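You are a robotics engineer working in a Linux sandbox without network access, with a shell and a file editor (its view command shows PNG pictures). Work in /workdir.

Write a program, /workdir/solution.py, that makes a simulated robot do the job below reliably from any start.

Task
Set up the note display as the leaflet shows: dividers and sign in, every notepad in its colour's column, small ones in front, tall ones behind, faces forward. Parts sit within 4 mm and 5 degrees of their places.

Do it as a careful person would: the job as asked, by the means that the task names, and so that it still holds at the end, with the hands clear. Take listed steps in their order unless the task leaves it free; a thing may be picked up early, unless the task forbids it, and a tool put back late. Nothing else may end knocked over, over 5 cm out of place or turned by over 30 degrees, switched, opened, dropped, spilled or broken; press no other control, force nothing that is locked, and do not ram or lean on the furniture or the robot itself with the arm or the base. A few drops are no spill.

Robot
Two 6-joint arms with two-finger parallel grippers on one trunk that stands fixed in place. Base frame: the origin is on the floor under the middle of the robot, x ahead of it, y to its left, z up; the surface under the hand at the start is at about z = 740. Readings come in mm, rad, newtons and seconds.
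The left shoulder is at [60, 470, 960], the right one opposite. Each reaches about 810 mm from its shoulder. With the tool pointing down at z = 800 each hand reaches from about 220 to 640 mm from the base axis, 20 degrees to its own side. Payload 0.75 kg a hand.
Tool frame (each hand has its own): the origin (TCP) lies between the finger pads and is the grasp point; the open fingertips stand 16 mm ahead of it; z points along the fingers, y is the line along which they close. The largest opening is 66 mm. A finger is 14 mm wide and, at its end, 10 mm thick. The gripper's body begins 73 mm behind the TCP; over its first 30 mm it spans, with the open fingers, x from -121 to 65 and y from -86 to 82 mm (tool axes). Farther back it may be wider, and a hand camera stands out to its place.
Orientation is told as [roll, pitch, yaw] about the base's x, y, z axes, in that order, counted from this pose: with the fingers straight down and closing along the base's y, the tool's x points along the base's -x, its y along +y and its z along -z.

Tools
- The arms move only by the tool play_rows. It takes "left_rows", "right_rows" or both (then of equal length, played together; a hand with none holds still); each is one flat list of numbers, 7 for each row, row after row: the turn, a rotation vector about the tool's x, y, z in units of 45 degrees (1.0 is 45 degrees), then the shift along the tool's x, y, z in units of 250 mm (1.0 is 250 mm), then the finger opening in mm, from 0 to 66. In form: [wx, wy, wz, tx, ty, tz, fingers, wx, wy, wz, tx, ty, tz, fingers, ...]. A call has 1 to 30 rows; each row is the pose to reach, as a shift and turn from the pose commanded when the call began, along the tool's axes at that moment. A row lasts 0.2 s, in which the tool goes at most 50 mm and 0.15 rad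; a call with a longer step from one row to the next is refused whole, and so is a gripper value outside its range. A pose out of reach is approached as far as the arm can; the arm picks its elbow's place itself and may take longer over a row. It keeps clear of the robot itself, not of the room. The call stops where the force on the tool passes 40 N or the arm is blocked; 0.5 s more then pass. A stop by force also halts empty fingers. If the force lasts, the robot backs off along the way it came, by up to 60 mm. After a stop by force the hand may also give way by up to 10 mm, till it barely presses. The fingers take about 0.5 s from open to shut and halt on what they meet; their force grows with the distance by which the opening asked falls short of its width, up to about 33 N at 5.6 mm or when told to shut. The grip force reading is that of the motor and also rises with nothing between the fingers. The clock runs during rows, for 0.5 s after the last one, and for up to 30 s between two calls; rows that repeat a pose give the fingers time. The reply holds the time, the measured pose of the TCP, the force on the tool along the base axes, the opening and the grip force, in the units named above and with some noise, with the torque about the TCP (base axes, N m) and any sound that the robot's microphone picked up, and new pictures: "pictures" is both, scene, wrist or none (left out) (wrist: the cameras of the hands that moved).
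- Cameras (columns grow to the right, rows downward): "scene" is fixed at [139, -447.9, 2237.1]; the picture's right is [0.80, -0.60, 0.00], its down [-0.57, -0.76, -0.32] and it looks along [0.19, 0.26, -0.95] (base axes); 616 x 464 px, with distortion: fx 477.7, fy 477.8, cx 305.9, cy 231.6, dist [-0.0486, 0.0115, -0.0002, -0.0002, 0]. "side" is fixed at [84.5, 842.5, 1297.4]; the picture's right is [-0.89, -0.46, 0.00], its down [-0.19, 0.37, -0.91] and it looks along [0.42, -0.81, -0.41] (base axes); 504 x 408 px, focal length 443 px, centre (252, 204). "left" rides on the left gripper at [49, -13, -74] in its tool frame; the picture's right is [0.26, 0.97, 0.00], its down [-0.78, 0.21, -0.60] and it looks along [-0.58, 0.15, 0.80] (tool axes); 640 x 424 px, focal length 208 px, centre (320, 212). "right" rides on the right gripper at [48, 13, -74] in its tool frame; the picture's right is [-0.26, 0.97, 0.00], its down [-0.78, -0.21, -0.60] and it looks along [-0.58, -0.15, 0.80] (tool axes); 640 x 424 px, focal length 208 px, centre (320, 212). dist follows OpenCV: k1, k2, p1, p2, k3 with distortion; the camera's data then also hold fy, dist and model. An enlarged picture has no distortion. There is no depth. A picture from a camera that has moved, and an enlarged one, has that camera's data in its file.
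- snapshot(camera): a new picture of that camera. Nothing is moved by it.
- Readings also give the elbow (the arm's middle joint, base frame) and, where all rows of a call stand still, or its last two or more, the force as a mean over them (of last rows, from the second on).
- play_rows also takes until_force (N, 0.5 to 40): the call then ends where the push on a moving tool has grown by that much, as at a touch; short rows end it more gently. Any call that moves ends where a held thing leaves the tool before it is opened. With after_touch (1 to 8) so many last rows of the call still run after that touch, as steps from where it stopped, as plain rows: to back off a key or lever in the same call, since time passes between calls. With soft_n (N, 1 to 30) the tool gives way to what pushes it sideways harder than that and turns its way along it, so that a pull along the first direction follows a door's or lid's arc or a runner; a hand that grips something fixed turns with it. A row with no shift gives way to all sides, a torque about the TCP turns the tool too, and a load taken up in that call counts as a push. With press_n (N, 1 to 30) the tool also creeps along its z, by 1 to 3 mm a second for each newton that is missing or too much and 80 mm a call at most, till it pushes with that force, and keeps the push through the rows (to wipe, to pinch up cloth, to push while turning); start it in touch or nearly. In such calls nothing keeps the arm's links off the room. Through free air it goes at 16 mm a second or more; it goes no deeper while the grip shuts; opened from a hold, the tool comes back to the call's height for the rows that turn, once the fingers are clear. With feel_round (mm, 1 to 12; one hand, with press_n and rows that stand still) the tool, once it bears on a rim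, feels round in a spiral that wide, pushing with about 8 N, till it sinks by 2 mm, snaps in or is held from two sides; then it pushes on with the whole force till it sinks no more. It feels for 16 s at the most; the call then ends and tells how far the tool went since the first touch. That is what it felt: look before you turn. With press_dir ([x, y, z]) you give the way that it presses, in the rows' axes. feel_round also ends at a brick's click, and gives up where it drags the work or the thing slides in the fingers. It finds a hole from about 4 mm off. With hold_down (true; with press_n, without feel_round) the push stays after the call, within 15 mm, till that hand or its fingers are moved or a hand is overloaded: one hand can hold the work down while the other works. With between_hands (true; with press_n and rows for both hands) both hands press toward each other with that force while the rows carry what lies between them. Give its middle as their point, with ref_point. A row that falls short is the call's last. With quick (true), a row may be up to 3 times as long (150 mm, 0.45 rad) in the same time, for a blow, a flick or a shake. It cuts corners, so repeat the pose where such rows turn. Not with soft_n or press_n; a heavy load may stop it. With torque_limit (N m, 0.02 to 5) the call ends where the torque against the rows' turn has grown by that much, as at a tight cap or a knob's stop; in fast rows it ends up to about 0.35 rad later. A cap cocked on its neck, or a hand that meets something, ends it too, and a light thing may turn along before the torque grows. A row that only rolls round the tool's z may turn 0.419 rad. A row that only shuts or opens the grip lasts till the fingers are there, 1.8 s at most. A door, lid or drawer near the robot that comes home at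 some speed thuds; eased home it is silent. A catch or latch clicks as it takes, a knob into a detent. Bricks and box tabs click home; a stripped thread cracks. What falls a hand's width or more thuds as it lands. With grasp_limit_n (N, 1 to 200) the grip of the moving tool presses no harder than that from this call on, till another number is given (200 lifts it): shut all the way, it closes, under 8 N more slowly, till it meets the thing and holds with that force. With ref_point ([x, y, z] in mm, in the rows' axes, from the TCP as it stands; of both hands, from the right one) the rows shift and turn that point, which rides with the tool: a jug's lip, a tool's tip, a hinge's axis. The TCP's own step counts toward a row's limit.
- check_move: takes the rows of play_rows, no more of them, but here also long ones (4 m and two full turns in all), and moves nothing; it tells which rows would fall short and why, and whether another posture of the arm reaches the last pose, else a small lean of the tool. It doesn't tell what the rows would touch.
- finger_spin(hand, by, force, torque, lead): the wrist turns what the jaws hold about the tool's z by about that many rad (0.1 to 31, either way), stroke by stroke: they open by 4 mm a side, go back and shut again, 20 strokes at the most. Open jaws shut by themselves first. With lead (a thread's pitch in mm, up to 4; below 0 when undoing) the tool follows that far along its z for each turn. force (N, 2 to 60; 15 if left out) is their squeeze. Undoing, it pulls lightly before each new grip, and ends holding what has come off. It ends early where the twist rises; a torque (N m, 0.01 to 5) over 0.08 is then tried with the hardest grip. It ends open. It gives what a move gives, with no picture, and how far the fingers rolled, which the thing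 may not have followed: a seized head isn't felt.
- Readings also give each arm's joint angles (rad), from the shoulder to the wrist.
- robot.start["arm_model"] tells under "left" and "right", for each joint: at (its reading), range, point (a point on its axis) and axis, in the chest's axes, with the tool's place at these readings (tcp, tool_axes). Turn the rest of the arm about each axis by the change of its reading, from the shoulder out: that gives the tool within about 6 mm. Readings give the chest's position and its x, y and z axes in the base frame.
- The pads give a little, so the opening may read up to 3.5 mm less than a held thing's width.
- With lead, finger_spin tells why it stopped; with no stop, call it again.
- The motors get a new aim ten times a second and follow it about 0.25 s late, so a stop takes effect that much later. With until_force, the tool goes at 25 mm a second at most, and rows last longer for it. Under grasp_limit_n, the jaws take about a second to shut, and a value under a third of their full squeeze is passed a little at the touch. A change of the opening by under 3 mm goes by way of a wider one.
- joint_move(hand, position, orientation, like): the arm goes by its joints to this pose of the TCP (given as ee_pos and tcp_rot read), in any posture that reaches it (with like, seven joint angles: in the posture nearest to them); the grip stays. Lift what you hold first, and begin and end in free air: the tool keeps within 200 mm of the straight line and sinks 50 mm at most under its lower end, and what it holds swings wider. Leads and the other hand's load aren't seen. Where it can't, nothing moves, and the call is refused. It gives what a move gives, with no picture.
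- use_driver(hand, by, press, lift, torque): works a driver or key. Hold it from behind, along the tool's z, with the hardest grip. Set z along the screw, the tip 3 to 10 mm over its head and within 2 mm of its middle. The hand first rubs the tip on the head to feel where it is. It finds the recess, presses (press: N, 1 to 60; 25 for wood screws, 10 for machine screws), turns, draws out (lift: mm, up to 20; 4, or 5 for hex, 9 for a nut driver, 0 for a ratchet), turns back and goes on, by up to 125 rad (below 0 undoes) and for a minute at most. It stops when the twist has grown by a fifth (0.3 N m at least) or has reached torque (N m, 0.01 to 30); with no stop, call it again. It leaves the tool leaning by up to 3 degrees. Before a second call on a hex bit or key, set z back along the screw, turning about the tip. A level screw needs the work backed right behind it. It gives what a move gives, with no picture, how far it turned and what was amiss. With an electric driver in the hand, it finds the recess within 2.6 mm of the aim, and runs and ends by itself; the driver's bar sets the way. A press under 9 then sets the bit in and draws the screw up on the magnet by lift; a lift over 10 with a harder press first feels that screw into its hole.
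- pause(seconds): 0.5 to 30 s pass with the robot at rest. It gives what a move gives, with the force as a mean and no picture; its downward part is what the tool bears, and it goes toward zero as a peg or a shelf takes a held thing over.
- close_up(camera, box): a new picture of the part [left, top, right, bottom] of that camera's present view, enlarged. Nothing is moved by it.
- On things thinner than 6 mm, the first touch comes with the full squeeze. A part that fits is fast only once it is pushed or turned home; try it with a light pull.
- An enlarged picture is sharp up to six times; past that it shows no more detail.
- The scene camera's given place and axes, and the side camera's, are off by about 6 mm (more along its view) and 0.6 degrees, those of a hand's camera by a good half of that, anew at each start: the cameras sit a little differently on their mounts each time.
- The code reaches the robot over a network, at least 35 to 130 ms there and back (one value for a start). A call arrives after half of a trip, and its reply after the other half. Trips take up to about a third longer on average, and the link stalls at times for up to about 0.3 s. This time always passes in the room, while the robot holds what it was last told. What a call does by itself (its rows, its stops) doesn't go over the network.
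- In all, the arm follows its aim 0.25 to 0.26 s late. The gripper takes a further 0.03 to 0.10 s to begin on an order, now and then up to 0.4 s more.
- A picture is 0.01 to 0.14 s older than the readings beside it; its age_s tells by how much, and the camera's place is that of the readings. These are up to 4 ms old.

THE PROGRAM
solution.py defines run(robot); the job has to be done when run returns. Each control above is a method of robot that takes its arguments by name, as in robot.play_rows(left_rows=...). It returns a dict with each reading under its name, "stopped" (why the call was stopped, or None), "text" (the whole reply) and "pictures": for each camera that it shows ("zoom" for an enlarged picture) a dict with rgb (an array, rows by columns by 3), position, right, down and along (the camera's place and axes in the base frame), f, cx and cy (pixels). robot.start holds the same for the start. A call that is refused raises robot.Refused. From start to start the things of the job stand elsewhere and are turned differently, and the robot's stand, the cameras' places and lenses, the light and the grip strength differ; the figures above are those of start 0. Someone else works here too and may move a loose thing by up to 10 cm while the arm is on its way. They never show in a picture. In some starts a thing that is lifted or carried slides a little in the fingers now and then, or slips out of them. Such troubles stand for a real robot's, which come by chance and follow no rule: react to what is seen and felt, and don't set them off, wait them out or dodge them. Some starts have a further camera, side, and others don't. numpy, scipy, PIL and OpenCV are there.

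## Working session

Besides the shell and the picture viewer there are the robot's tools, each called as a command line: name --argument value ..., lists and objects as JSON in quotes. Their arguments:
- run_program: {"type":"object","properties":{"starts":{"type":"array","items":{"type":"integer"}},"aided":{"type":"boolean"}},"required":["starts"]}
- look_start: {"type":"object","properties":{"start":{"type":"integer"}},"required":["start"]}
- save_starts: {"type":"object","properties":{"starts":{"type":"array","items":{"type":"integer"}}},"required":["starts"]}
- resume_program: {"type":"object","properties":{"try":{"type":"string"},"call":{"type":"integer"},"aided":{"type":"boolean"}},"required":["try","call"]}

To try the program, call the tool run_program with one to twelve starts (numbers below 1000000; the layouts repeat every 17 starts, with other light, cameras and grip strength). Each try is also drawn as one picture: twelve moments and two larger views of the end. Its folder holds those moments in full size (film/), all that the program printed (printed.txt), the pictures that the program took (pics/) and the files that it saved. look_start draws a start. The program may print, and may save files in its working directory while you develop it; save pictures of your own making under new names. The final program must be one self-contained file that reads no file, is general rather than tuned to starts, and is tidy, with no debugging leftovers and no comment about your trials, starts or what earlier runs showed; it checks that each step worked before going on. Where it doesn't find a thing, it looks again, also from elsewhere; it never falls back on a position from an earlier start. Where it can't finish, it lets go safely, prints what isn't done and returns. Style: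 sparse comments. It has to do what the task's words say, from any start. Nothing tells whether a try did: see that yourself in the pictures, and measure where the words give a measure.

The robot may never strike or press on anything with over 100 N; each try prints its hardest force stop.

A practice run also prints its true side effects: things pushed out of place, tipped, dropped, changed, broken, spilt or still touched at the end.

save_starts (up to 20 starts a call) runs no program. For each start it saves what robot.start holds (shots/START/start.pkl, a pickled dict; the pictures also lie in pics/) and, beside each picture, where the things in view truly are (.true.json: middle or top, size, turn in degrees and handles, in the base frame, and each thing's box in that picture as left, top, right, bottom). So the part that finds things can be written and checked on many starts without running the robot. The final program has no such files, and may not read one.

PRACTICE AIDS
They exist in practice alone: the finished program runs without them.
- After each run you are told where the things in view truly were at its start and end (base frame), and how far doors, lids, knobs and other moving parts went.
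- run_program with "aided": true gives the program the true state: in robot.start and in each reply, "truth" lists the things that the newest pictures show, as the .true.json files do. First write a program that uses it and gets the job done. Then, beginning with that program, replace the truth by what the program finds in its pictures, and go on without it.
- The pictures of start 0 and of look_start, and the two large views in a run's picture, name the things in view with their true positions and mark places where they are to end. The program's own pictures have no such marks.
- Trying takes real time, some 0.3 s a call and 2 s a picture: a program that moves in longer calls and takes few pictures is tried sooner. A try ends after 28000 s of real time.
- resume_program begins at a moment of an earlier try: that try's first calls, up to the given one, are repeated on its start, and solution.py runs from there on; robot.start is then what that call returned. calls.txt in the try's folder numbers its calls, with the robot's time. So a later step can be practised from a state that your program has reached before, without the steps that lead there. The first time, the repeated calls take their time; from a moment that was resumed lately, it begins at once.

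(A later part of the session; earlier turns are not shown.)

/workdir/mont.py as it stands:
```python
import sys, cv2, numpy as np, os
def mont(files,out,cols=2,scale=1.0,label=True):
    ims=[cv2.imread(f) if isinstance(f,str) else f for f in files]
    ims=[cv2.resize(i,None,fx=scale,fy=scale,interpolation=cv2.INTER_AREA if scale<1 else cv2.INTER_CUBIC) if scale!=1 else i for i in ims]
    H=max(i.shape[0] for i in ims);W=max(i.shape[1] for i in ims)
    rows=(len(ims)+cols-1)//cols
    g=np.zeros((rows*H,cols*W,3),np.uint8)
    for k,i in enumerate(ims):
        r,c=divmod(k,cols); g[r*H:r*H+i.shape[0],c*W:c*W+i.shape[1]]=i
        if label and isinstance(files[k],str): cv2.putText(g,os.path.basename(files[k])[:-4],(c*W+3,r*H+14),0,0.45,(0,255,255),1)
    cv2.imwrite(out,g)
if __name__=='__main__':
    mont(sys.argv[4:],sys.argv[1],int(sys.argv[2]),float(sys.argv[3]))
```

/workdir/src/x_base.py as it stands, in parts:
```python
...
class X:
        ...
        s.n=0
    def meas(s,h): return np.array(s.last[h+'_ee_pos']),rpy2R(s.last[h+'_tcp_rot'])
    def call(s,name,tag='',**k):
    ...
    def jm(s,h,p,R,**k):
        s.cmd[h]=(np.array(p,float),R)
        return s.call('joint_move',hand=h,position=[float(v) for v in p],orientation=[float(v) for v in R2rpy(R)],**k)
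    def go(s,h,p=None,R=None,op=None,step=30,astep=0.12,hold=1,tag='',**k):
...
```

View /workdir/v/a.png

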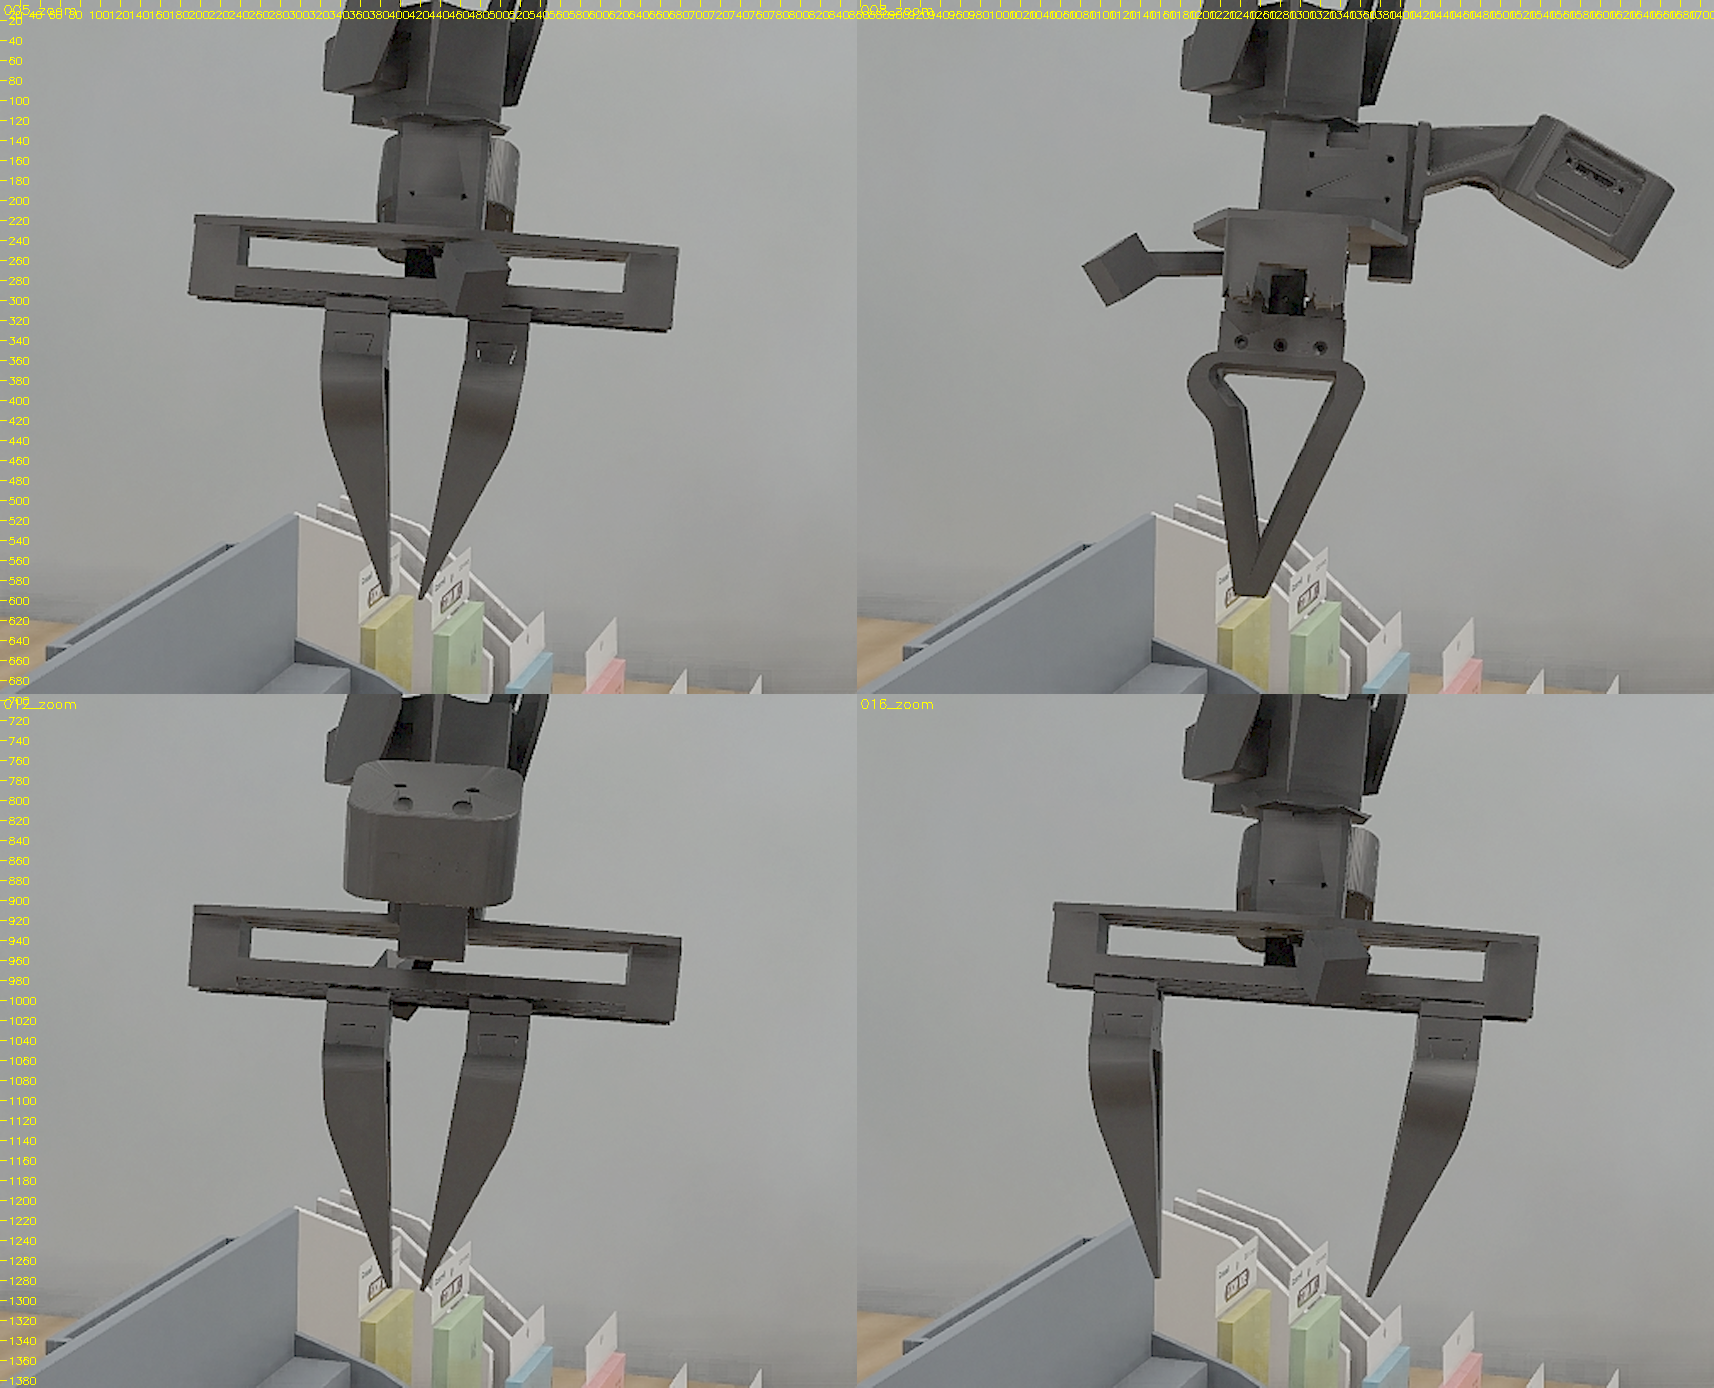

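```bash
cd /workdir; cat > src/a_geom.py <<'E'
"""Sets up the note display: dividers, tall, square and small notepads, then the sign.

Lengths are in mm. Every thing is a set of convex solids; their edges are fitted to the pictures, which
gives the true place of a hand, of what it holds and of the slot that this goes into.
"""
import itertools

import cv2
import numpy as np
from scipy.spatial import ConvexHull
from scipy.spatial.transform import Rotation

# ---------------------------------------------------------------- poses

DEG = np.pi / 180
UP = np.array([0., 0., 1.])
norm = np.linalg.norm


def rot(v):
    return cv2.Rodrigues(np.asarray(v, float))[0]


def rotvec(R):
    return Rotation.from_matrix(R[:3, :3]).as_rotvec()


def pose(R=None, p=(0, 0, 0)):
    T = np.eye(4)
    if R is not None:
        T[:3, :3] = R
    T[:3, 3] = p
    return T


def shift(x=0, y=0, z=0):
    return pose(None, (x, y, z))


def turn(x=0, y=0, z=0):
    return pose(rot(np.array([x, y, z]) * DEG))


def inv(T):
    return pose(T[:3, :3].T, -T[:3, :3].T @ T[:3, 3])


def twist(v):
    return pose(rot(v[:3]), v[3:])


def untwist(T):
    return np.r_[rotvec(T), T[:3, 3]]


def apply(T, points):
    return np.asarray(points, float) @ T[:3, :3].T + T[:3, 3]


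def blend(A, B, s):
    return A @ twist(untwist(inv(A) @ B) * s)


def spread(degrees, mm):
    """The standard deviations of a pose as a matrix with one column for each way in which it is free."""
    s = np.r_[np.broadcast_to(degrees, 3) * DEG, np.broadcast_to(mm, 3)]
    return np.diag(s)[:, s > 0]


# ---------------------------------------------------------------- solids

class Solid:
    def __init__(self, points, stuff, drawn=True):
        self.points, self.stuff, self.drawn = np.array(points, float), stuff, drawn
        planes = []
        for e in ConvexHull(self.points).equations:
            if not any(np.abs(e - p).max() < 1e-4 for p in planes):
                planes.append(e)
        self.planes = np.array(planes)
        on = np.abs(self.points @ self.planes[:, :3].T + self.planes[:, 3]) < 1e-4
        self.edges = []
        for i, j in itertools.combinations(range(len(on)), 2):
            both = self.planes[on[i] & on[j], :3]
            if len(both) >= 2 and both[0] @ both[1] < 0.995:
                self.edges.append((i, j, both[0], both[1]))


def box(x, y, z, stuff, drawn=True):
    return Solid(list(itertools.product(x, y, z)), stuff, drawn)


class Shape:
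    """Solids, with points along their edges."""

    def __init__(self, solids, step=1.5):
        self.solids = solids
        most = max(len(s.planes) for s in solids)
        self.planes = np.array([np.resize(s.planes, (most, 4)) for s in solids])
        rows = []
        for k, s in enumerate(solids):
            for i, j, a, b in s.edges:
                d = s.points[j] - s.points[i]
                n = max(2, int(norm(d) / step))
                for t in (np.arange(n) + .5) / n:
                    rows.append(np.r_[s.points[i] + t * d, d / n, a, b, k, i, j, t])
        rows = np.array(rows)
        self.at, self.step, self.side_a, self.side_b = np.split(rows[:, :12], 4, axis=1)
        self.owner = rows[:, 12].astype(int)
        self.source = rows[:, 13:]
        self.drawn = np.array([s.drawn for s in solids])[self.owner]
        corners = np.vstack([s.points for s in solids])
        self.lo, self.hi = corners.min(0), corners.max(0)


class Node:
    """A frame, fixed to its parent, that may carry a shape."""

    def __init__(self, T, parent=None, shape=None):
        self.T, self.parent, self.shape = T, parent, shape
        self.colour = None

    def world(self):
        return self.T if self.parent is None else self.parent.world() @ self.T

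    def under(self, other):
        return self is other or (self.parent is not None and self.parent.under(other))

    def attach(self, parent):
        T = self.world()
        self.parent, self.T = parent, T if parent is None else inv(parent.world()) @ T

E
cat > src/c_vision.py <<'E'

# ---------------------------------------------------------------- pictures

PAINT = {
    'wood': (150, 115, 75), 'rack': (105, 72, 38), 'case': (105, 113, 125), 'floor': (42, 40, 38),
    'hole': (40, 27, 15), 'white': (205, 203, 198), 'finger': (35, 35, 35), 'print': (60, 32, 26),
    'yellow': (190, 180, 75), 'blue': (115, 170, 195), 'green': (145, 190, 125), 'pink': (215, 125, 130),
}
CHROMA = np.eye(3) - 1 / 3


class View:
    """A picture and the frame of the camera that took it."""

    def __init__(self, picture, camera):
        self.camera, self.f = camera, float(picture['f'])
        self.centre = np.array([picture['cx'], picture['cy']]) - .5
        rgb = np.ascontiguousarray(picture['rgb'][:, :, :3])
        if picture.get('dist') is not None:
            K = np.array([[self.f, 0, self.centre[0]], [0, self.f, self.centre[1]], [0, 0, 1]])
            rgb = cv2.undistort(rgb, K, np.array(picture['dist'], float))
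        self.size = np.array(rgb.shape[1::-1])
        self.image = cv2.GaussianBlur(rgb.astype(np.float32), (0, 0), .7)
        self._gaps = None

    def project(self, local):
        return local[..., :2] / np.maximum(local[..., 2:], 1e-3) * self.f + self.centre

    def pixel(self, points):
        return self.project(apply(inv(self.camera.world()), points))

    def rays(self, px):
        return np.c_[(px - self.centre) / self.f, np.ones(len(px))] @ self.camera.world()[:3, :3].T

    def inside(self, px, margin=3):
        return ((px > margin) & (px < self.size - 1 - margin)).all(-1)

    def colours(self, px):
        grid = px.reshape(len(px), -1, 2).astype(np.float32)
        got = cv2.remap(self.image, grid[..., 0], grid[..., 1], cv2.INTER_LINEAR, borderMode=cv2.BORDER_REPLICATE)
        return got.reshape(px.shape[:-1] + (3,))

    def gaps(self):
        """For 16 directions of rising brightness, and 8 without sign, the distance to the next such edge."""
        if self._gaps is None:
            soft = np.log(cv2.GaussianBlur(self.image, (0, 0), .7) + 15)
            gx, gy = (cv2.Sobel(soft, cv2.CV_32F, *d) / 8 for d in ((1, 0), (0, 1)))
            best = (gx ** 2 + gy ** 2).argmax(2)[..., None]
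            dx, dy = (np.take_along_axis(g, best, 2)[..., 0] for g in (gx, gy))
            sign = np.where(dx * gx.sum(2) + dy * gy.sum(2) < 0, -1, 1)
            dx, dy = dx * sign, dy * sign
            edge = cv2.Canny((dx * 4000).astype(np.int16), (dy * 4000).astype(np.int16), 50, 100, L2gradient=True) > 0
            angle = np.arctan2(dy, dx)
            maps = [cv2.distanceTransform((~(edge & (np.cos(angle - k * np.pi / 8) > .945))).astype(np.uint8),
                                          cv2.DIST_L2, 3) for k in range(16)]
            maps += [np.minimum(maps[k], maps[k + 8]) for k in range(8)]
            self._gaps = np.pad(np.minimum(np.array(maps) * 4, 255).astype(np.uint8), ((0, 0), (1, 1), (1, 1)),
                                constant_values=255)
        return self._gaps


def cast(origin, rays, bodies):
    """Where rays first meet the bodies: distance in ray lengths, body, solid and the face's normal."""
    n = len(rays)
    depth, body, solid, normal = np.full(n, np.inf), np.full(n, -1), np.zeros(n, int), np.tile(UP, (n, 1))
    for b, node in enumerate(bodies):
        W, shape = node.world(), node.shape
        o, d = apply(inv(W), origin), rays @ W[:3, :3] + 1e-12
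        t0, t1 = (shape.lo - o) / d, (shape.hi - o) / d
        near = np.flatnonzero(np.maximum(np.minimum(t0, t1).max(1), 0) <= np.maximum(t0, t1).min(1))
        if not len(near):
            continue
        planes = shape.planes
        slope = (d[near] @ planes[..., :3].reshape(-1, 3).T).reshape((len(near),) + planes.shape[:2]) + 1e-12
        t = -(planes[..., :3] @ o + planes[..., 3]) / slope
        entering = np.where(slope < 0, t, -np.inf)
        enter = entering.max(2)
        enter[(enter > np.where(slope > 0, t, np.inf).min(2)) | (enter < 0)] = np.inf
        k = enter.argmin(1)
        rows = np.arange(len(near))
        closer = enter[rows, k] < depth[near]
        rows, k, hit = rows[closer], k[closer], near[closer]
        depth[hit], body[hit], solid[hit] = enter[rows, k], b, k
        normal[hit] = planes[k, entering[rows, k].argmax(1), :3] @ W[:3, :3].T
    return depth, body, solid, normal


def stuff_at(bodies, body, solid):
    names = [None if b < 0 else bodies[b].shape.solids[s].stuff for b, s in zip(body, solid)]
    return np.array([str(bodies[b].colour if n == 'paper' else n) for b, n in zip(body, names)], dtype='U8')


class Marks:
    """The points on the bodies' edges that a view should show, and the change of colour expected across each."""

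    def __init__(self, view, bodies, spacing=5., only=None):
        self.view, self.bodies = view, bodies
        C = view.camera.world()
        eye, found = C[:3, 3], []
        for b, node in enumerate(bodies):
            if only is not None and node not in only:
                continue
            s, M = node.shape, inv(C) @ node.world()
            local, ray = apply(M, s.at), s.at - inv(M)[:3, 3]
            px = view.project(local)
            length = norm(view.project(local + s.step @ M[:3, :3].T) - px, axis=1)
            ok = (s.drawn & (local[:, 2] > 15) & view.inside(px, 6) & (length * local[:, 2] > .25 * view.f)
                  & (np.minimum((ray * s.side_a).sum(1), (ray * s.side_b).sum(1)) < 0))
            i = np.flatnonzero(ok)
            i = i[np.diff(np.floor(np.cumsum(np.r_[spacing / 2, length[i]]) / spacing)) > 0]
            found.append(np.c_[np.full(len(i), b), i, s.at[i], s.step[i]])
        found = np.vstack(found)
        self.body, self.index = found[:, 0].astype(int), found[:, 1].astype(int)
        self.at, self.step = found[:, 2:5], found[:, 5:]
        self.update()
        rays = view.rays(self.px)
        self.keep((cast(eye, rays, bodies)[0] - self.depth) * norm(rays, axis=1) > -.6)
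        sides = []
        for s in (-1.5, 1.5):
            rays = view.rays(self.px + s * self.normal)
            depth, body, solid, normal = cast(eye, rays, bodies)
            stuff = stuff_at(bodies, body, solid)
            ground = eye + rays * ((TABLE - eye[2]) / np.minimum(rays[:, 2], -1e-6))[:, None]
            stuff[(body < 0) & (norm(ground - self.world, axis=1) < 110)] = 'wood'
            paint = np.log(np.array([PAINT.get(n, (np.nan,) * 3) for n in stuff]).reshape(-1, 3))
            sides.append((stuff, normal, paint + .3 * (np.clip(normal[:, 2:], -.5, 1) - 1), depth))
        (sa, na, pa, da), (sb, nb, pb, db) = sides
        own = np.array([bodies[b].shape.solids[bodies[b].shape.owner[i]].stuff for b, i in zip(self.body, self.index)])
        flat = (sa == sb) & ((na * nb).sum(1) > .9)
        hidden = (sa == 'mask') | (sb == 'mask') | (((sa == 'finger') | (sb == 'finger')) & (own != 'finger'))
        self.change = np.nan_to_num(pb - pa)
        self.change[(sa == sb) & (np.abs(na[:, 2] - nb[:, 2]) < .5)] = 0
        self.change[sa == 'finger'], self.change[sb == 'finger'] = 1, -1
        self.keep(~hidden & ~(flat & (np.abs(np.minimum(da, 1e5) - np.minimum(db, 1e5)) < 8))
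                  & ~((sa == 'finger') & (sb == 'finger')))

    def keep(self, which):
        for name in ('body', 'index', 'at', 'step', 'world', 'depth', 'px', 'normal', 'change'):
            if hasattr(self, name):
                setattr(self, name, getattr(self, name)[which])

    def update(self):
        W = np.array([node.world() for node in self.bodies])[self.body]
        self.world = np.einsum('nij,nj->ni', W[:, :3, :3], self.at) + W[:, :3, 3]
        local = apply(inv(self.view.camera.world()), self.world)
        self.depth, self.px = local[:, 2], self.view.project(local)
        along = self.view.pixel(self.world + .1 * np.einsum('nij,nj->ni', W[:, :3, :3], self.step)) - self.px
        self.normal = along[:, ::-1] * [-1, 1] / norm(along, axis=1, keepdims=True)

    def motion(self, free):
        """How far each point moves in the picture for each free way of the frames."""
        view, columns = self.view, []
        C = view.camera.world()
        for node, L in free:
            W = node.world()
            sign = np.array([b.under(node) for b in self.bodies], float)[self.body] - view.camera.under(node)
            w, v = (W[:3, :3] @ L[:3]).T, (W[:3, :3] @ L[3:]).T
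            columns.append((np.cross(w[None], (self.world - W[:3, 3])[:, None]) + v) * sign[:, None, None])
        d = np.concatenate(columns, 1) @ C[:3, :3]
        return (view.f * d[..., :2] - (self.px - view.centre)[:, None] * d[..., 2:]) / self.depth[:, None, None]

    def edges(self, reach):
        """The edges that cross each point's normal: their offsets and how well they suit."""
        s = np.arange(-reach - 3, reach + 3.1, .5)
        line = self.px[:, None] + s[:, None] * self.normal[:, None]
        along = self.normal[:, None, ::-1] * [1, -1]
        strip = sum(self.view.colours(line + a * along) for a in (-2, -1, 0, 1, 2)) / 5
        slope = norm(strip[:, 2:] - strip[:, :-2], axis=2)
        a, b, c = slope[:, 2:-4], slope[:, 3:-3], slope[:, 4:-2]
        offset = s[4:-4] + .25 * np.clip((c - a) / np.maximum(2 * b - a - c, 1e-6), -1, 1)
        change = np.log((strip[:, 7:-1] + 10) / (strip[:, 1:-7] + 10))
        strength = b / (strip[:, 4:-4].mean(2) + 15)
        weight = np.where((b >= a) & (b > c) & (strength > .015), strength / (strength + .06), 0)
        scale = CHROMA + .6 / 3
        seen, meant = change @ scale, (self.change @ scale)[:, None]
        size = norm(meant, axis=2)
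        agree = (seen * meant).sum(2) / (norm(seen, axis=2) * size + 1e-9)
        weight *= np.where(size > .05, np.clip(.55 + .7 * agree, .05, 1), .7) * self.view.inside(line[:, 4:-4], 2)
        best = np.argsort(-weight, 1)[:, :5]
        return np.take_along_axis(offset, best, 1), np.take_along_axis(weight, best, 1)


class Fit:
    """Moves free frames, each with its spread, till the bodies' edges lie on those of the views."""

    def __init__(self, views, bodies, free, only=None):
        self.views, self.bodies, self.free, self.only = views, bodies, free, only
        self.rest = [node.T.copy() for node, L in free]
        self.cuts = np.cumsum([0] + [L.shape[1] for node, L in free])
        self.d = np.zeros(self.cuts[-1])
        self.score, self.share, self.count = 0., {}, {}
        self.cov = np.eye(len(self.d))

    def set(self, d):
        self.d = d
        for (node, L), T, a, b in zip(self.free, self.rest, self.cuts, self.cuts[1:]):
            node.T = T @ twist(L @ d[a:b])

    def marks(self, spacing):
        found = [Marks(view, self.bodies, spacing, self.only) for view in self.views]
        return [m for m in found if len(m.px)]

    def guesses(self, count=4, tries=6000, spacing=9., width=1.3):
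        """The best few values of the free frames by distance to edges of like direction, with their scores."""
        marks = self.marks(spacing)
        if not marks:
            return []
        rng = np.random.default_rng(0)
        parts = []
        for m in marks:
            m.keep(rng.permutation(len(m.px))[:350])
            bright = m.change.mean(1)
            turned = np.arctan2(m.normal[:, 1], m.normal[:, 0]) + np.pi * (bright < 0)
            kind = np.round(turned / (np.pi / 8)).astype(int) % 16
            parts.append((m, m.motion(self.free), np.where(np.abs(bright) > .25, kind, 16 + kind % 8)))
        J = np.concatenate([j for m, j, kind in parts])
        gain, axes = np.linalg.eigh(np.einsum('nki,nli->kl', J, J) / len(J))
        gain = np.sqrt(np.maximum(gain, 1e-9))

        def rate(D, radius):
            table = np.exp(-.5 * (np.arange(256) / 4 / radius) ** 2).astype(np.float32)
            total = 0
            for m, j, kind in parts:
                gaps = m.view.gaps()
                x, y = (np.clip(m.px[:, i] + 1.5 + (D - self.d) @ j[..., i].T, 0, m.view.size[i] + 1).astype(np.int32)
                        for i in (0, 1))
                total = total + table[gaps[kind, y, x]].sum(1)
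            return total / len(J) - .002 * (D ** 2).sum(1)

        radius = np.clip(gain.max() / 5, 1.5, 5)
        D = self.d + rng.normal(size=(tries, len(gain))) * width * np.minimum(1, gain / radius) @ axes.T
        while True:
            order = np.argsort(-rate(D, radius))[:600]
            kept = []
            for d in D[order]:
                if all(norm((d - k) @ axes * gain) > 2.2 * radius for k in kept):
                    kept.append(d)
                    if len(kept) == 3 * count:
                        break
            if radius < 1.3:
                kept = np.array(kept[:count])
                return list(zip(rate(kept, radius), kept))
            step = np.minimum(.7 * radius / gain, .6)
            D = np.vstack([k + np.vstack([0 * k, rng.normal(size=(200, len(gain))) * step @ axes.T]) for k in kept])
            radius *= .72

    def refine(self, reaches=(6, 3), spacing=5.):
        for reach in reaches:
            marks = self.marks(spacing)
            if not marks:
                self.score, self.share, self.count = 0., {}, {}
                return self
            J = np.concatenate([np.einsum('nki,ni->nk', m.motion(self.free), m.normal) for m in marks])
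            offset, weight = (np.concatenate(a) for a in zip(*(m.edges(reach) for m in marks)))
            noise = np.concatenate([np.hypot(.6, .2 * m.view.f / m.depth) for m in marks])
            step = np.zeros(len(self.d))
            for wide in np.r_[np.linspace(reach * .45, 0, 7), 0, 0]:
                miss = offset - (J @ step)[:, None]
                sigma = np.hypot(noise, wide)
                like = weight * np.exp(-.5 * (miss / sigma[:, None]) ** 2)
                like /= like.sum(1, keepdims=True) + .12
                w = 1 / (2.5 * sigma) ** 2
                H = J.T @ (J * (w * like.sum(1))[:, None]) + np.eye(len(step))
                step += np.linalg.solve(H, J.T @ (w * (like * miss).sum(1)) - self.d - step)
            self.set(self.d + step)
        body, hit = np.concatenate([m.body for m in marks]), like.sum(1)
        self.cov, self.score = np.linalg.inv(H), hit.mean()
        self.count = {self.bodies[b]: int((body == b).sum()) for b in set(body)}
        self.share = {self.bodies[b]: hit[body == b].mean() for b in set(body)}
        return self

    def search(self, count=3, **options):
        results = []
        for d in [self.d] + [d for rating, d in self.guesses(count, **options)]:
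            self.set(d)
            self.refine((5, 3), 9.)
            results.append((self.score - .002 * self.d @ self.d, self.d))
        self.set(max(results, key=lambda r: r[0])[1])
        return self.refine((4, 3))

    def spread_of(self, node):
        k = [n for n, L in self.free].index(node)
        a, b = self.cuts[k:k + 2]
        return self.free[k][1] @ np.linalg.cholesky(self.cov[a:b, a:b])

E
cat > src/b_model_param.py <<'E'
TABLE = 740.
G=dict(P=88,S=6.2,T=6,xf=-75.5,a0=-56,b1=-42.7,a1=-16.4,b2=-3,a2=23.6,b3=37,xb=68,hf=32,h0=26,h1=47,h2=68,h3=92,f1=8,f2=28,f3=48,hb=172,s0=38,s1=93,s2=106,xk=18,hw=107,sw=101,hx=12,sx=6.5,hh=170,hl=140,
 pw=38,px0=-5,px1=3.5,pz0=1,pz_s=51,pz_q=76,pz_t=102,hw2=39.5,hx0=3.6,hx1=4.4,hz_s=52,hz_q=77,hz_t=103,ht_s=75,ht_q=100,ht_t=132,
 rl=120,rw=50,rh=24,rsx=6.5,rsy=41,dt=2.5,dl=68.5,d0=50,d1=105,d2=118,dk=19,dg=-68.5,drl=78,drw=45,drh=24,st=2,sl=100,sh=85,srl=110,srw=18,srh=24,
 fx0=-5,fx1=5,fy0=0,fy1=1.5,fz=16,gx0=-24,gx1=19,gy0=4.6,gy1=25)
def shapes(G):
    g=type('G',(),G); W=2*g.P-g.S/2; O=W+g.T; xi=g.xf+g.T; S={}
    s=[box((g.xf,xi),(-O,O),(0,g.hf),'case'),box((g.xb,g.xb+g.T),(-O,O),(0,g.hb),'case'),box((xi,g.xb),(-W,W),(0,g.f1),'floor')]
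    for k in(-1,1):
        s.append(Solid([(x,k*y,z) for x,z in((xi,0),(xi,g.s0),(g.xk,g.s1),(g.xb,g.s2),(g.xb,0)) for y in(W,O)],'case'))
        s.append(box((g.xb+g.T,g.xb+g.T+g.sx),(k*g.sw,k*g.hw),(g.hl,g.hh),'case'))
    s.append(box((g.xb+g.T+g.sx,g.xb+g.T+g.hx),(-g.hw,g.hw),(g.hl,g.hh),'case'))
    for c in range(4):
        y=(W-c*g.P,W-c*g.P-g.P+g.S)
        for x,h in(((xi,g.a0),g.h0),((g.b1,g.a1),g.h1),((g.b2,g.a2),g.h2),((g.b3,g.xb),g.h3)): s.append(box(x,y,(g.f1,h),'case'))
        for x,h in(((g.a1,g.b2),g.f2),((g.a2,g.b3),g.f3)): s.append(box(x,y,(g.f1,h),'floor'))
    s.append(box((g.xf-.3,g.xf),(-W,W),(5,g.hf-3),'label',False))
    S['display']=Shape(s)
    for n,k in(('small','s'),('square','q'),('tall','t')):
        S[n]=Shape([box((g.px0,g.px1),(-g.pw,g.pw),(g.pz0,G['pz_'+k]),'paper'),box((g.hx0,g.hx1),(-g.hw2,g.hw2),(G['hz_'+k],G['ht_'+k]),'white')])
    S['rack']=Shape([box((-g.rl,g.rl),(-g.rw,g.rw),(0,g.rh),'rack')])
    S['divider']=Shape([Solid([(x,y,z) for x in(-g.dt,g.dt) for y,z in((g.dg,0),(g.dg,g.d0),(g.dk,g.d1),(g.dl,g.d2),(g.dl,0))],'white')])
    S['drack']=Shape([box((-g.drw,g.drw),(-g.drl,g.drl),(0,g.drh),'rack')])
    S['sign']=Shape([box((-g.st,g.st),(-g.sl,g.sl),(0,g.sh),'white'),box((-g.st-.1,-g.st),(-g.sl,g.sl),(0,g.sh),'print',False)])
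    S['srack']=Shape([box((-g.srw,g.srw),(-g.srl,g.srl),(0,g.srh),'rack')])
    for k in(-1,1):
        S['finger%d'%k]=Shape([Solid([(x,k*y,g.fz) for x in(g.fx0,g.fx1) for y in(g.fy0,g.fy1)]+[(x,k*y,-36) for x in(g.gx0,g.gx1) for y in(g.gy0,g.gy1)],'finger'),
          Solid([(x,k*y,z) for z,xs,ys in((-34,(-25,20),(3.5,26)),(-45,(-31,27),(4,29)),(-74,(-31,28),(6,29))) for x in xs for y in ys],'mask',False)])
    return S
E
cat > dev.py <<'E'
import json,pickle,glob,os,sys,time
for f in ('a_geom','b_model_param','c_vision'): exec(open(f'/workdir/src/{f}.py').read())
from mont import mont
def load(path):
    c=json.load(open(path[:-4]+'.json')); c['rgb']=cv2.imread(path)[:,:,::-1]; return c
def campose(c):
    R=np.array([c['right'],c['down'],c['along']]).T; u,_,v=np.linalg.svd(R); return pose(u@v,c['position'])
def draw(view,bodies,sc=2,only=None,gamma=.7,spacing=4):
    im=(255*(np.clip(view.image[:,:,::-1],0,255)/255)**gamma).astype(np.uint8); im=cv2.resize(im,None,fx=sc,fy=sc,interpolation=cv2.INTER_CUBIC)
    m=Marks(view,bodies,spacing,only)
    if len(m.px):
        o,w=m.edges(3); ok=((np.abs(o)<1.2)&(w>.1)).any(1)
        for p,k in zip(m.px,ok): cv2.circle(im,tuple(int(v) for v in np.round(((p+.5)*sc-.5)*16)),14,(0,255,0) if k else (0,0,255),-1,cv2.LINE_AA,4)
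    return im
def truth(start):
    th={}
    for f in glob.glob(f'/workdir/shots/{start%17}/pics/*.true.json'):
        for t in json.load(open(f))['things']: th[(t['name'],tuple(t['centre']))]=t
    th=list(th.values()); pads=[t for t in th if 'pad' in t['name']]; out={}
    for n,sel in(('L',[t for t in pads if t['centre'][1]>-100]),('R',[t for t in pads if t['centre'][1]<-100])):
        p=np.array(sorted(t['centre'] for t in sel)); d=p[-1]-p[0]; out[n]=shift(*p.mean(0)[:2],740)@turn(z=np.degrees(np.arctan2(d[1],d[0])))
    dv=[t for t in th if 'div' in t['name']]; out['V']=shift(*np.mean([t['centre'] for t in dv],0)[:2],740)@turn(z=dv[0]['yaw'])
    s=[t for t in th if 'sign' in t['name']][0]; out['S']=shift(*s['centre'][:2],740)@turn(z=s['yaw']+90)
    return out
def world(S,tr,D):
    B={}; B['D']=Node(D,None,S['display'])
    for n,cols in(('L','pink blue green yellow blue pink'),('R','yellow green pink blue green yellow')):
        B[n]=Node(tr[n],None,S['rack'])
        for i,c in enumerate(cols.split()):
            B[n+str(i)]=Node(shift(-100+40*i,0,6),B[n],S[('small','square','tall')[i//2]]); B[n+str(i)].colour=c
    B['V']=Node(tr['V'],None,S['drack'])
    for i in range(3): B['V%d'%i]=Node(shift(-30+30*i,0,6),B['V'],S['divider'])
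    B['S']=Node(tr['S'],None,S['srack']); B['S0']=Node(shift(0,0,6),B['S'],S['sign'])
    return B
E
cat > /tmp/t1.py <<'E'
exec(open('/workdir/dev.py').read())
S=shapes(G); B=world(S,truth(3),shift(533.5,-93.3,740)); bodies=list(B.values())
ims=[]
for n in ('005','006','007','011'):
    c=load(f'runs/004_start3/pics/{n}_zoom.png'); cam=Node(campose(c)); v=View(c,cam)
    t=time.time(); f=Fit([v],bodies,[(cam,spread(.5,4))]).search(); print(n,f.score,np.round(f.d,1),time.time()-t)
    ims.append(draw(v,bodies,1.5))
mont(ims,'v/a.png',2)
E
python3 /tmp/t1.py
```

```text
005 0.7219679541815438 [-0.4  0.8 -0.4  0.7 -1.2  1.1] 2.8139090538024902
006 0.6556443432305451 [-1.4  0.5 -0.8  0.6 -1.1 -0.8] 1.065922498703003
007 0.5076951689062797 [ 0.5  0.7 -0.2  1.3  1.5 -1.1] 1.2179298400878906
011 0.491639014832125 [-0.3 -0.6 -0.3  1.1  0.1  1.8] 1.1997363567352295
```

View /workdir/v/a.png

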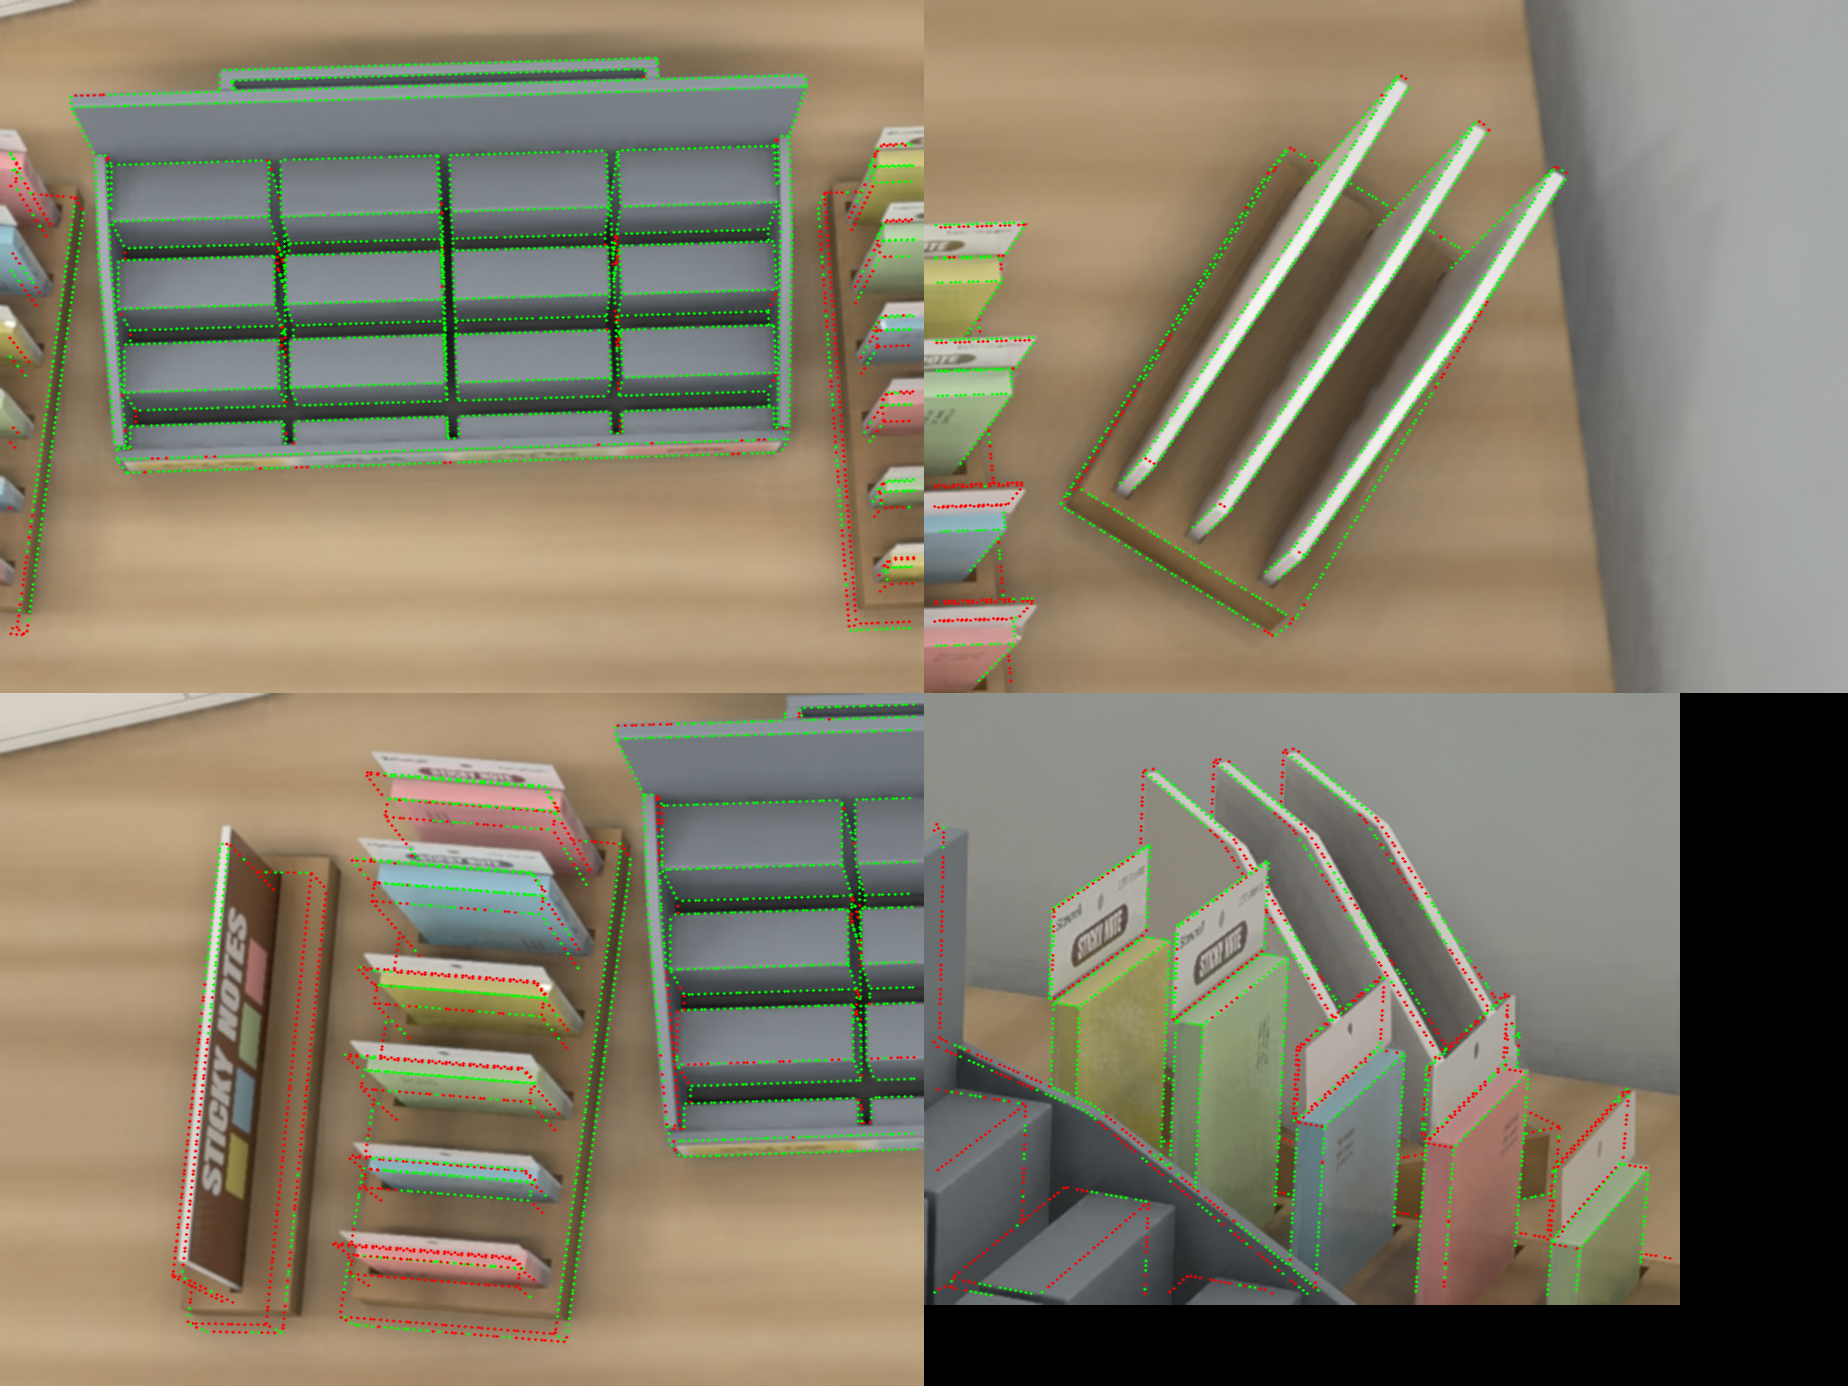

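```bash
cd /workdir; cat >> dev.py <<'E'
R0=np.diag([-1.,1,-1])
def toolpose(r,h): return pose(Rotation.from_euler('xyz',r[h+'_tcp_rot']).as_matrix()@R0,r[h+'_ee_pos'])
def start(i): return pickle.load(open(f'/workdir/shots/{i%17}/start.pkl','rb'))
def hand(S,T,M,op):
    tool=Node(T); cam=Node(M.copy(),tool); fs=[Node(shift(0,k*op/2,0),tool,S['finger%d'%k]) for k in(-1,1)]
    return tool,cam,fs
def ba(G,groups,keys,reaches,sig=3.):
    # groups: list of (views[(view,bodies)], free)
    G=dict(G); g0=np.array([G[k] for k in keys],float); g=g0.copy()
    fits=[Fit([],[],free) for vs,free in groups]
    for reach in reaches:
        S=shapes(G); Sd=[shapes({**G,k:G[k]+.01}) for k in keys]
        dS={}
        for n,s in S.items():
            off=np.cumsum([0]+[len(q.points) for q in s.solids])[s.owner]; i,j,t=s.source.T; i=i.astype(int)+off; j=j.astype(int)+off
            P=np.vstack([q.points for q in s.solids]); dP=np.stack([(np.vstack([q.points for q in d[n].solids])-P)/.01 for d in Sd],1)
            dS[n]=(dP,i,j,t); s.name=n
        data=[]
        for (vs,free),f in zip(groups,fits):
            JJ=[];oo=[];ww=[];nn=[]
            for v,bodies in vs:
                for b in bodies: b.shape=S[b.shape.name]
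                m=Marks(v,bodies,5.)
                if not len(m.px): continue
                Jp=np.einsum('nki,ni->nk',m.motion(free),m.normal); C=v.camera.world(); d=np.zeros((len(m.px),len(keys),3))
                for b in set(m.body):
                    s=m.body==b; dP,i,j,t=dS[bodies[b].shape.name]; k=m.index[s]
                    d[s]=(dP[i[k]]*(1-t[k])[:,None,None]+dP[j[k]]*t[k][:,None,None])@bodies[b].world()[:3,:3].T@C[:3,:3]
                Jg=np.einsum('nki,ni->nk',(v.f*d[...,:2]-(m.px-v.centre)[:,None]*d[...,2:])/m.depth[:,None,None],m.normal)
                o,w=m.edges(reach); JJ.append(np.c_[Jg*sig,Jp]);oo.append(o);ww.append(w);nn.append(np.hypot(.6,.15*v.f/m.depth))
            data.append([np.concatenate(a) for a in(JJ,oo,ww,nn)])
        K=len(keys); cuts=np.cumsum([K]+[len(f.d) for f in fits]); x0=np.r_[(g-g0)/sig,np.concatenate([f.d for f in fits])]; st=np.zeros(len(x0))
        for wide in np.r_[np.linspace(reach*.45,0,7),0,0]:
            H=np.eye(len(x0)); b=-x0-st; sc=[]
            for (J,o,w,n),a,e in zip(data,cuts,cuts[1:]):
                ix=np.r_[0:K,a:e]; miss=o-(J@st[ix])[:,None]; s=np.hypot(n,wide); like=w*np.exp(-.5*(miss/s[:,None])**2); like/=like.sum(1,keepdims=True)+.12
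                ww=1/(2.5*s)**2; H[np.ix_(ix,ix)]+=J.T@(J*(ww*like.sum(1))[:,None]); b[ix]+=J.T@(ww*(like*miss).sum(1)); sc.append(like.sum(1).mean())
            st+=np.linalg.solve(H,b)
        g=g+st[:K]*sig; G.update(zip(keys,g.tolist()))
        for f,a,e in zip(fits,cuts,cuts[1:]): f.set(f.d+st[a:e])
        print('reach',reach,np.round(sc,3),flush=True)
    sd=np.sqrt(np.diag(np.linalg.inv(H)))[:K]*sig
    print(' '.join(f'{k}={G[k]:.1f}'+('?' if s>.5 else '') for k,s in zip(keys,sd)))
    S=shapes(G)
    for n,s in S.items(): s.name=n
    for vs,free in groups:
        for v,bodies in vs:
            for b in bodies: b.shape=S[b.shape.name]
    return G
def named(G):
    S=shapes(G)
    for n,s in S.items(): s.name=n
    return S
E
cat > /tmp/t2.py <<'E'
exec(open('/workdir/dev.py').read())
np.set_printoptions(suppress=True,linewidth=200)
for i in (0,1,2):
    s=start(i)
    for h in('left','right'):
        M=inv(toolpose(s,h))@campose(s['pictures'][h]); print(h,np.round(M[:3,3],2),np.round(np.degrees(rotvec(M)),2))
S=named(G); groups=[]; keep={}
for st in (3,4,14):
    tr=truth(st); D=shift(*(tr['L'][:3,3]+tr['R'][:3,3])/2); B=world(S,tr,D); bodies=list(B.values()); P=f'runs/004_start{st}/pics/'
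    free=[]; vs=[]
    for rng_ in (range(5,10),range(10,15)):
        cs=[load(P+'%03d_zoom.png'%n) for n in rng_]; cam=Node(campose(cs[0])); V=[View(c,cam) for c in cs]
        T0=cam.T.copy()
        f=Fit(V[1:4],bodies,[(cam,spread(.5,4))],only=bodies[1:]).search(); print(st,f.score,np.round(f.d,1))
        if rng_[0]==5:
            for k in range(2):
                f=Fit(V[:1],bodies,[(B['D'],spread((0,0,3),(30,10,0)))],only=bodies[:1]).search(); print('D',f.score,np.round(B['D'].T[:3,3],1),np.degrees(rotvec(B['D'].T)))
        free.append((cam,spread(.5,4))); vs+=[(v,bodies) for v in V]
    free+=[(B['D'],spread((0,0,2),(5,5,0)))]+[(B[k],spread((0,0,.3),(.3,.3,0))) for k in 'LRVS']
    s=start(st); M=inv(toolpose(s,'right'))@campose(s['pictures']['right'])
    for p in sorted(glob.glob(P+'*_right.png'))[1:]:
        c=load(p); z=load(P+'%03d_zoom.png'%(int(os.path.basename(p)[:3])+1)); tool,cam,fs=hand(S,campose(c)@inv(M),M,66)
        V=[View(c,cam),View(z,cam)]; T0=tool.T.copy()
        f=Fit(V[:1],bodies+fs,[(tool,spread(2.5,8))],only=bodies).search(); e=tool.T@inv(T0)
        print(p,round(f.score,2),np.round(tool.T[:3,3]-T0[:3,3],1),np.round(np.degrees(rotvec(e)),1))
        free+=[(tool,spread(2,5)),(cam,spread(.3,2))]; vs+=[(v,bodies+fs) for v in V]
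    groups.append((vs,free)); keep[st]=B
keys=[k for k in G if k not in('xb','fz','rsx','rsy','pz0','dl')]+['dl']
G=ba(G,groups,keys,(8,6,5,4,3,3))
pickle.dump(G,open('G.pkl','wb'))
for st,B in keep.items(): print(st,np.round(B['D'].T[:3,3],1),np.degrees(rotvec(B['D'].T)))
vs=groups[0][0]; w=groups[2][0]
mont([draw(v,b,1.4) for v,b in (vs[2],vs[6],w[7],vs[12],w[14],w[17])],'v/a.png',2)
E
time python3 /tmp/t2.py
```

```text
left [ 48.77 -12.71 -74.42] [-31.23 -24.05  72.41]
right [ 48.08  12.61 -72.97] [-25.7  -33.37 100.78]
left [ 48.37 -13.01 -74.52] [-31.13 -23.98  72.48]
right [ 48.65  12.   -72.77] [-25.72 -33.32 100.83]
left [ 48.92 -12.61 -73.9 ] [-31.21 -23.99  72.55]
right [ 48.21  13.28 -72.95] [-25.71 -33.34 100.92]
3 0.5550412961065464 [-1.4  1.2 -0.5 -0.8 -1.8 -0.3]
D 0.7284130688372107 [526.2 -90.5 740. ] [0.         0.         0.02148175]
D 0.7284824267395942 [526.2 -90.5 740. ] [0.        0.        0.0216458]
3 0.5596012909859013 [-0.3 -0.1 -0.3 -0.3  0.1  2.4]
runs/004_start3/pics/018_right.png 0.72 [ 7.1 -9.9  5.7] [-1.8  2.9 -0.1]
runs/004_start3/pics/021_right.png 0.7 [ 1.3 -7.1 -5. ] [-1.2  1.8 -0.6]
runs/004_start3/pics/024_right.png 0.68 [ 3.5 -5.2 -2.9] [-1.8  2.2 -1.2]
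runs/004_start3/pics/028_right.png 0.69 [ 3.5 -7.5 -2.1] [-1.8  2.7 -0.3]
4 0.5750778310193095 [-1.4  0.3 -0.9  0.7 -1.8 -1.5]
D 0.7440561028105015 [474.1 -89.5 740. ] [0.         0.         0.03817949]
D 0.7439329047423651 [474.1 -89.5 740. ] [0.         0.         0.03904074]
4 0.43743683571864755 [-0.1 -0.2 -0.   1.5  0.5  0.6]
runs/004_start4/pics/017_right.png 0.63 [ 4.8  5.3 -0.2] [-1.8 -2.  -1.9]
runs/004_start4/pics/021_right.png 0.62 [ 4.9 -0.5 -0.5] [-2.9 -1.4 -1.2]
runs/004_start4/pics/024_right.png 0.62 [ 2.5 -0.1 -2.8] [-3.  -2.4 -1.7]
runs/004_start4/pics/027_right.png 0.63 [3.  2.  3.1] [-1.3 -1.  -0.2]
14 0.5725952886910658 [-0.3 -0.7  1.  -0.3 -3.6  2. ]
D 0.7488849152284611 [523.8 -89.4 740. ] [0.         0.         0.04580833]
D 0.7490422725887484 [523.8 -89.4 740. ] [0.         0.         0.04573256]
14 0.5594542498606621 [-0.7 -0.1 -0.2  0.1 -0.1 -0.2]
runs/004_start14/pics/017_right.png 0.71 [ 2.3 -6.5  4.5] [ 1.6  5.1 -3.7]
runs/004_start14/pics/021_right.png 0.72 [ 3.5  1.2 -5.7] [ 3.5  2.3 -4.2]
runs/004_start14/pics/024_right.png 0.68 [ 1.9  2.3 -7.2] [ 3.7  2.2 -3.7]
runs/004_start14/pics/027_right.png 0.69 [ 4.1 -3.3  0.4] [ 2.9  4.  -5.3]
reach 8 [0.731 0.667 0.709]
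reach 6 [0.769 0.702 0.75 ]
reach 5 [0.772 0.713 0.754]
reach 4 [0.767 0.701 0.745]
reach 3 [0.767 0.7   0.746]
reach 3 [0.766 0.7   0.746]
P=88.1 S=6.1 T=6.3 xf=-75.8 a0=-56.9 b1=-43.7 a1=-16.9 b2=-3.7 a2=23.1 b3=36.3 hf=31.8 h0=29.4 h1=49.2 h2=69.2 h3=93.8 f1=10.5 f2=29.7 f3=49.9 hb=172.1 s0=39.7 s1=91.5 s2=107.2 xk=20.3 hw=106.9 sw=101.0 hx=10.7 sx=5.6 hh=172.2 hl=144.4 pw=37.9 px0=-5.6 px1=3.5 pz_s=51.9 pz_q=76.8 pz_t=101.7 hw2=39.3 hx0=1.5 hx1=1.4 hz_s=52.6 hz_q=77.6 hz_t=106.2 ht_s=75.7 ht_q=100.6 ht_t=134.4 rl=118.9 rw=47.9 rh=23.5 dt=2.4 d0=45.2 d1=104.3 d2=116.8 dk=10.2 dg=-69.4 drl=77.3 drw=42.9 drh=21.1 st=2.0 sl=99.6 sh=84.4 srl=110.4 srw=24.6 srh=29.5 fx0=-3.2? fx1=6.9? fy0=-0.1 fy1=1.7 gx0=-21.8? gx1=16.5? gy0=5.1 gy1=27.0? dl=66.2
3 [524.6 -89.7 740. ] [ 0.          0.         -0.04431981]
4 [474.4 -90.2 740. ] [ 0.          0.         -0.06572784]
14 [524.5 -89.8 740. ] [ 0.          0.         -0.02093851]
real	5m9.703s
user	6m10.349s
sys	0m15.409s
```

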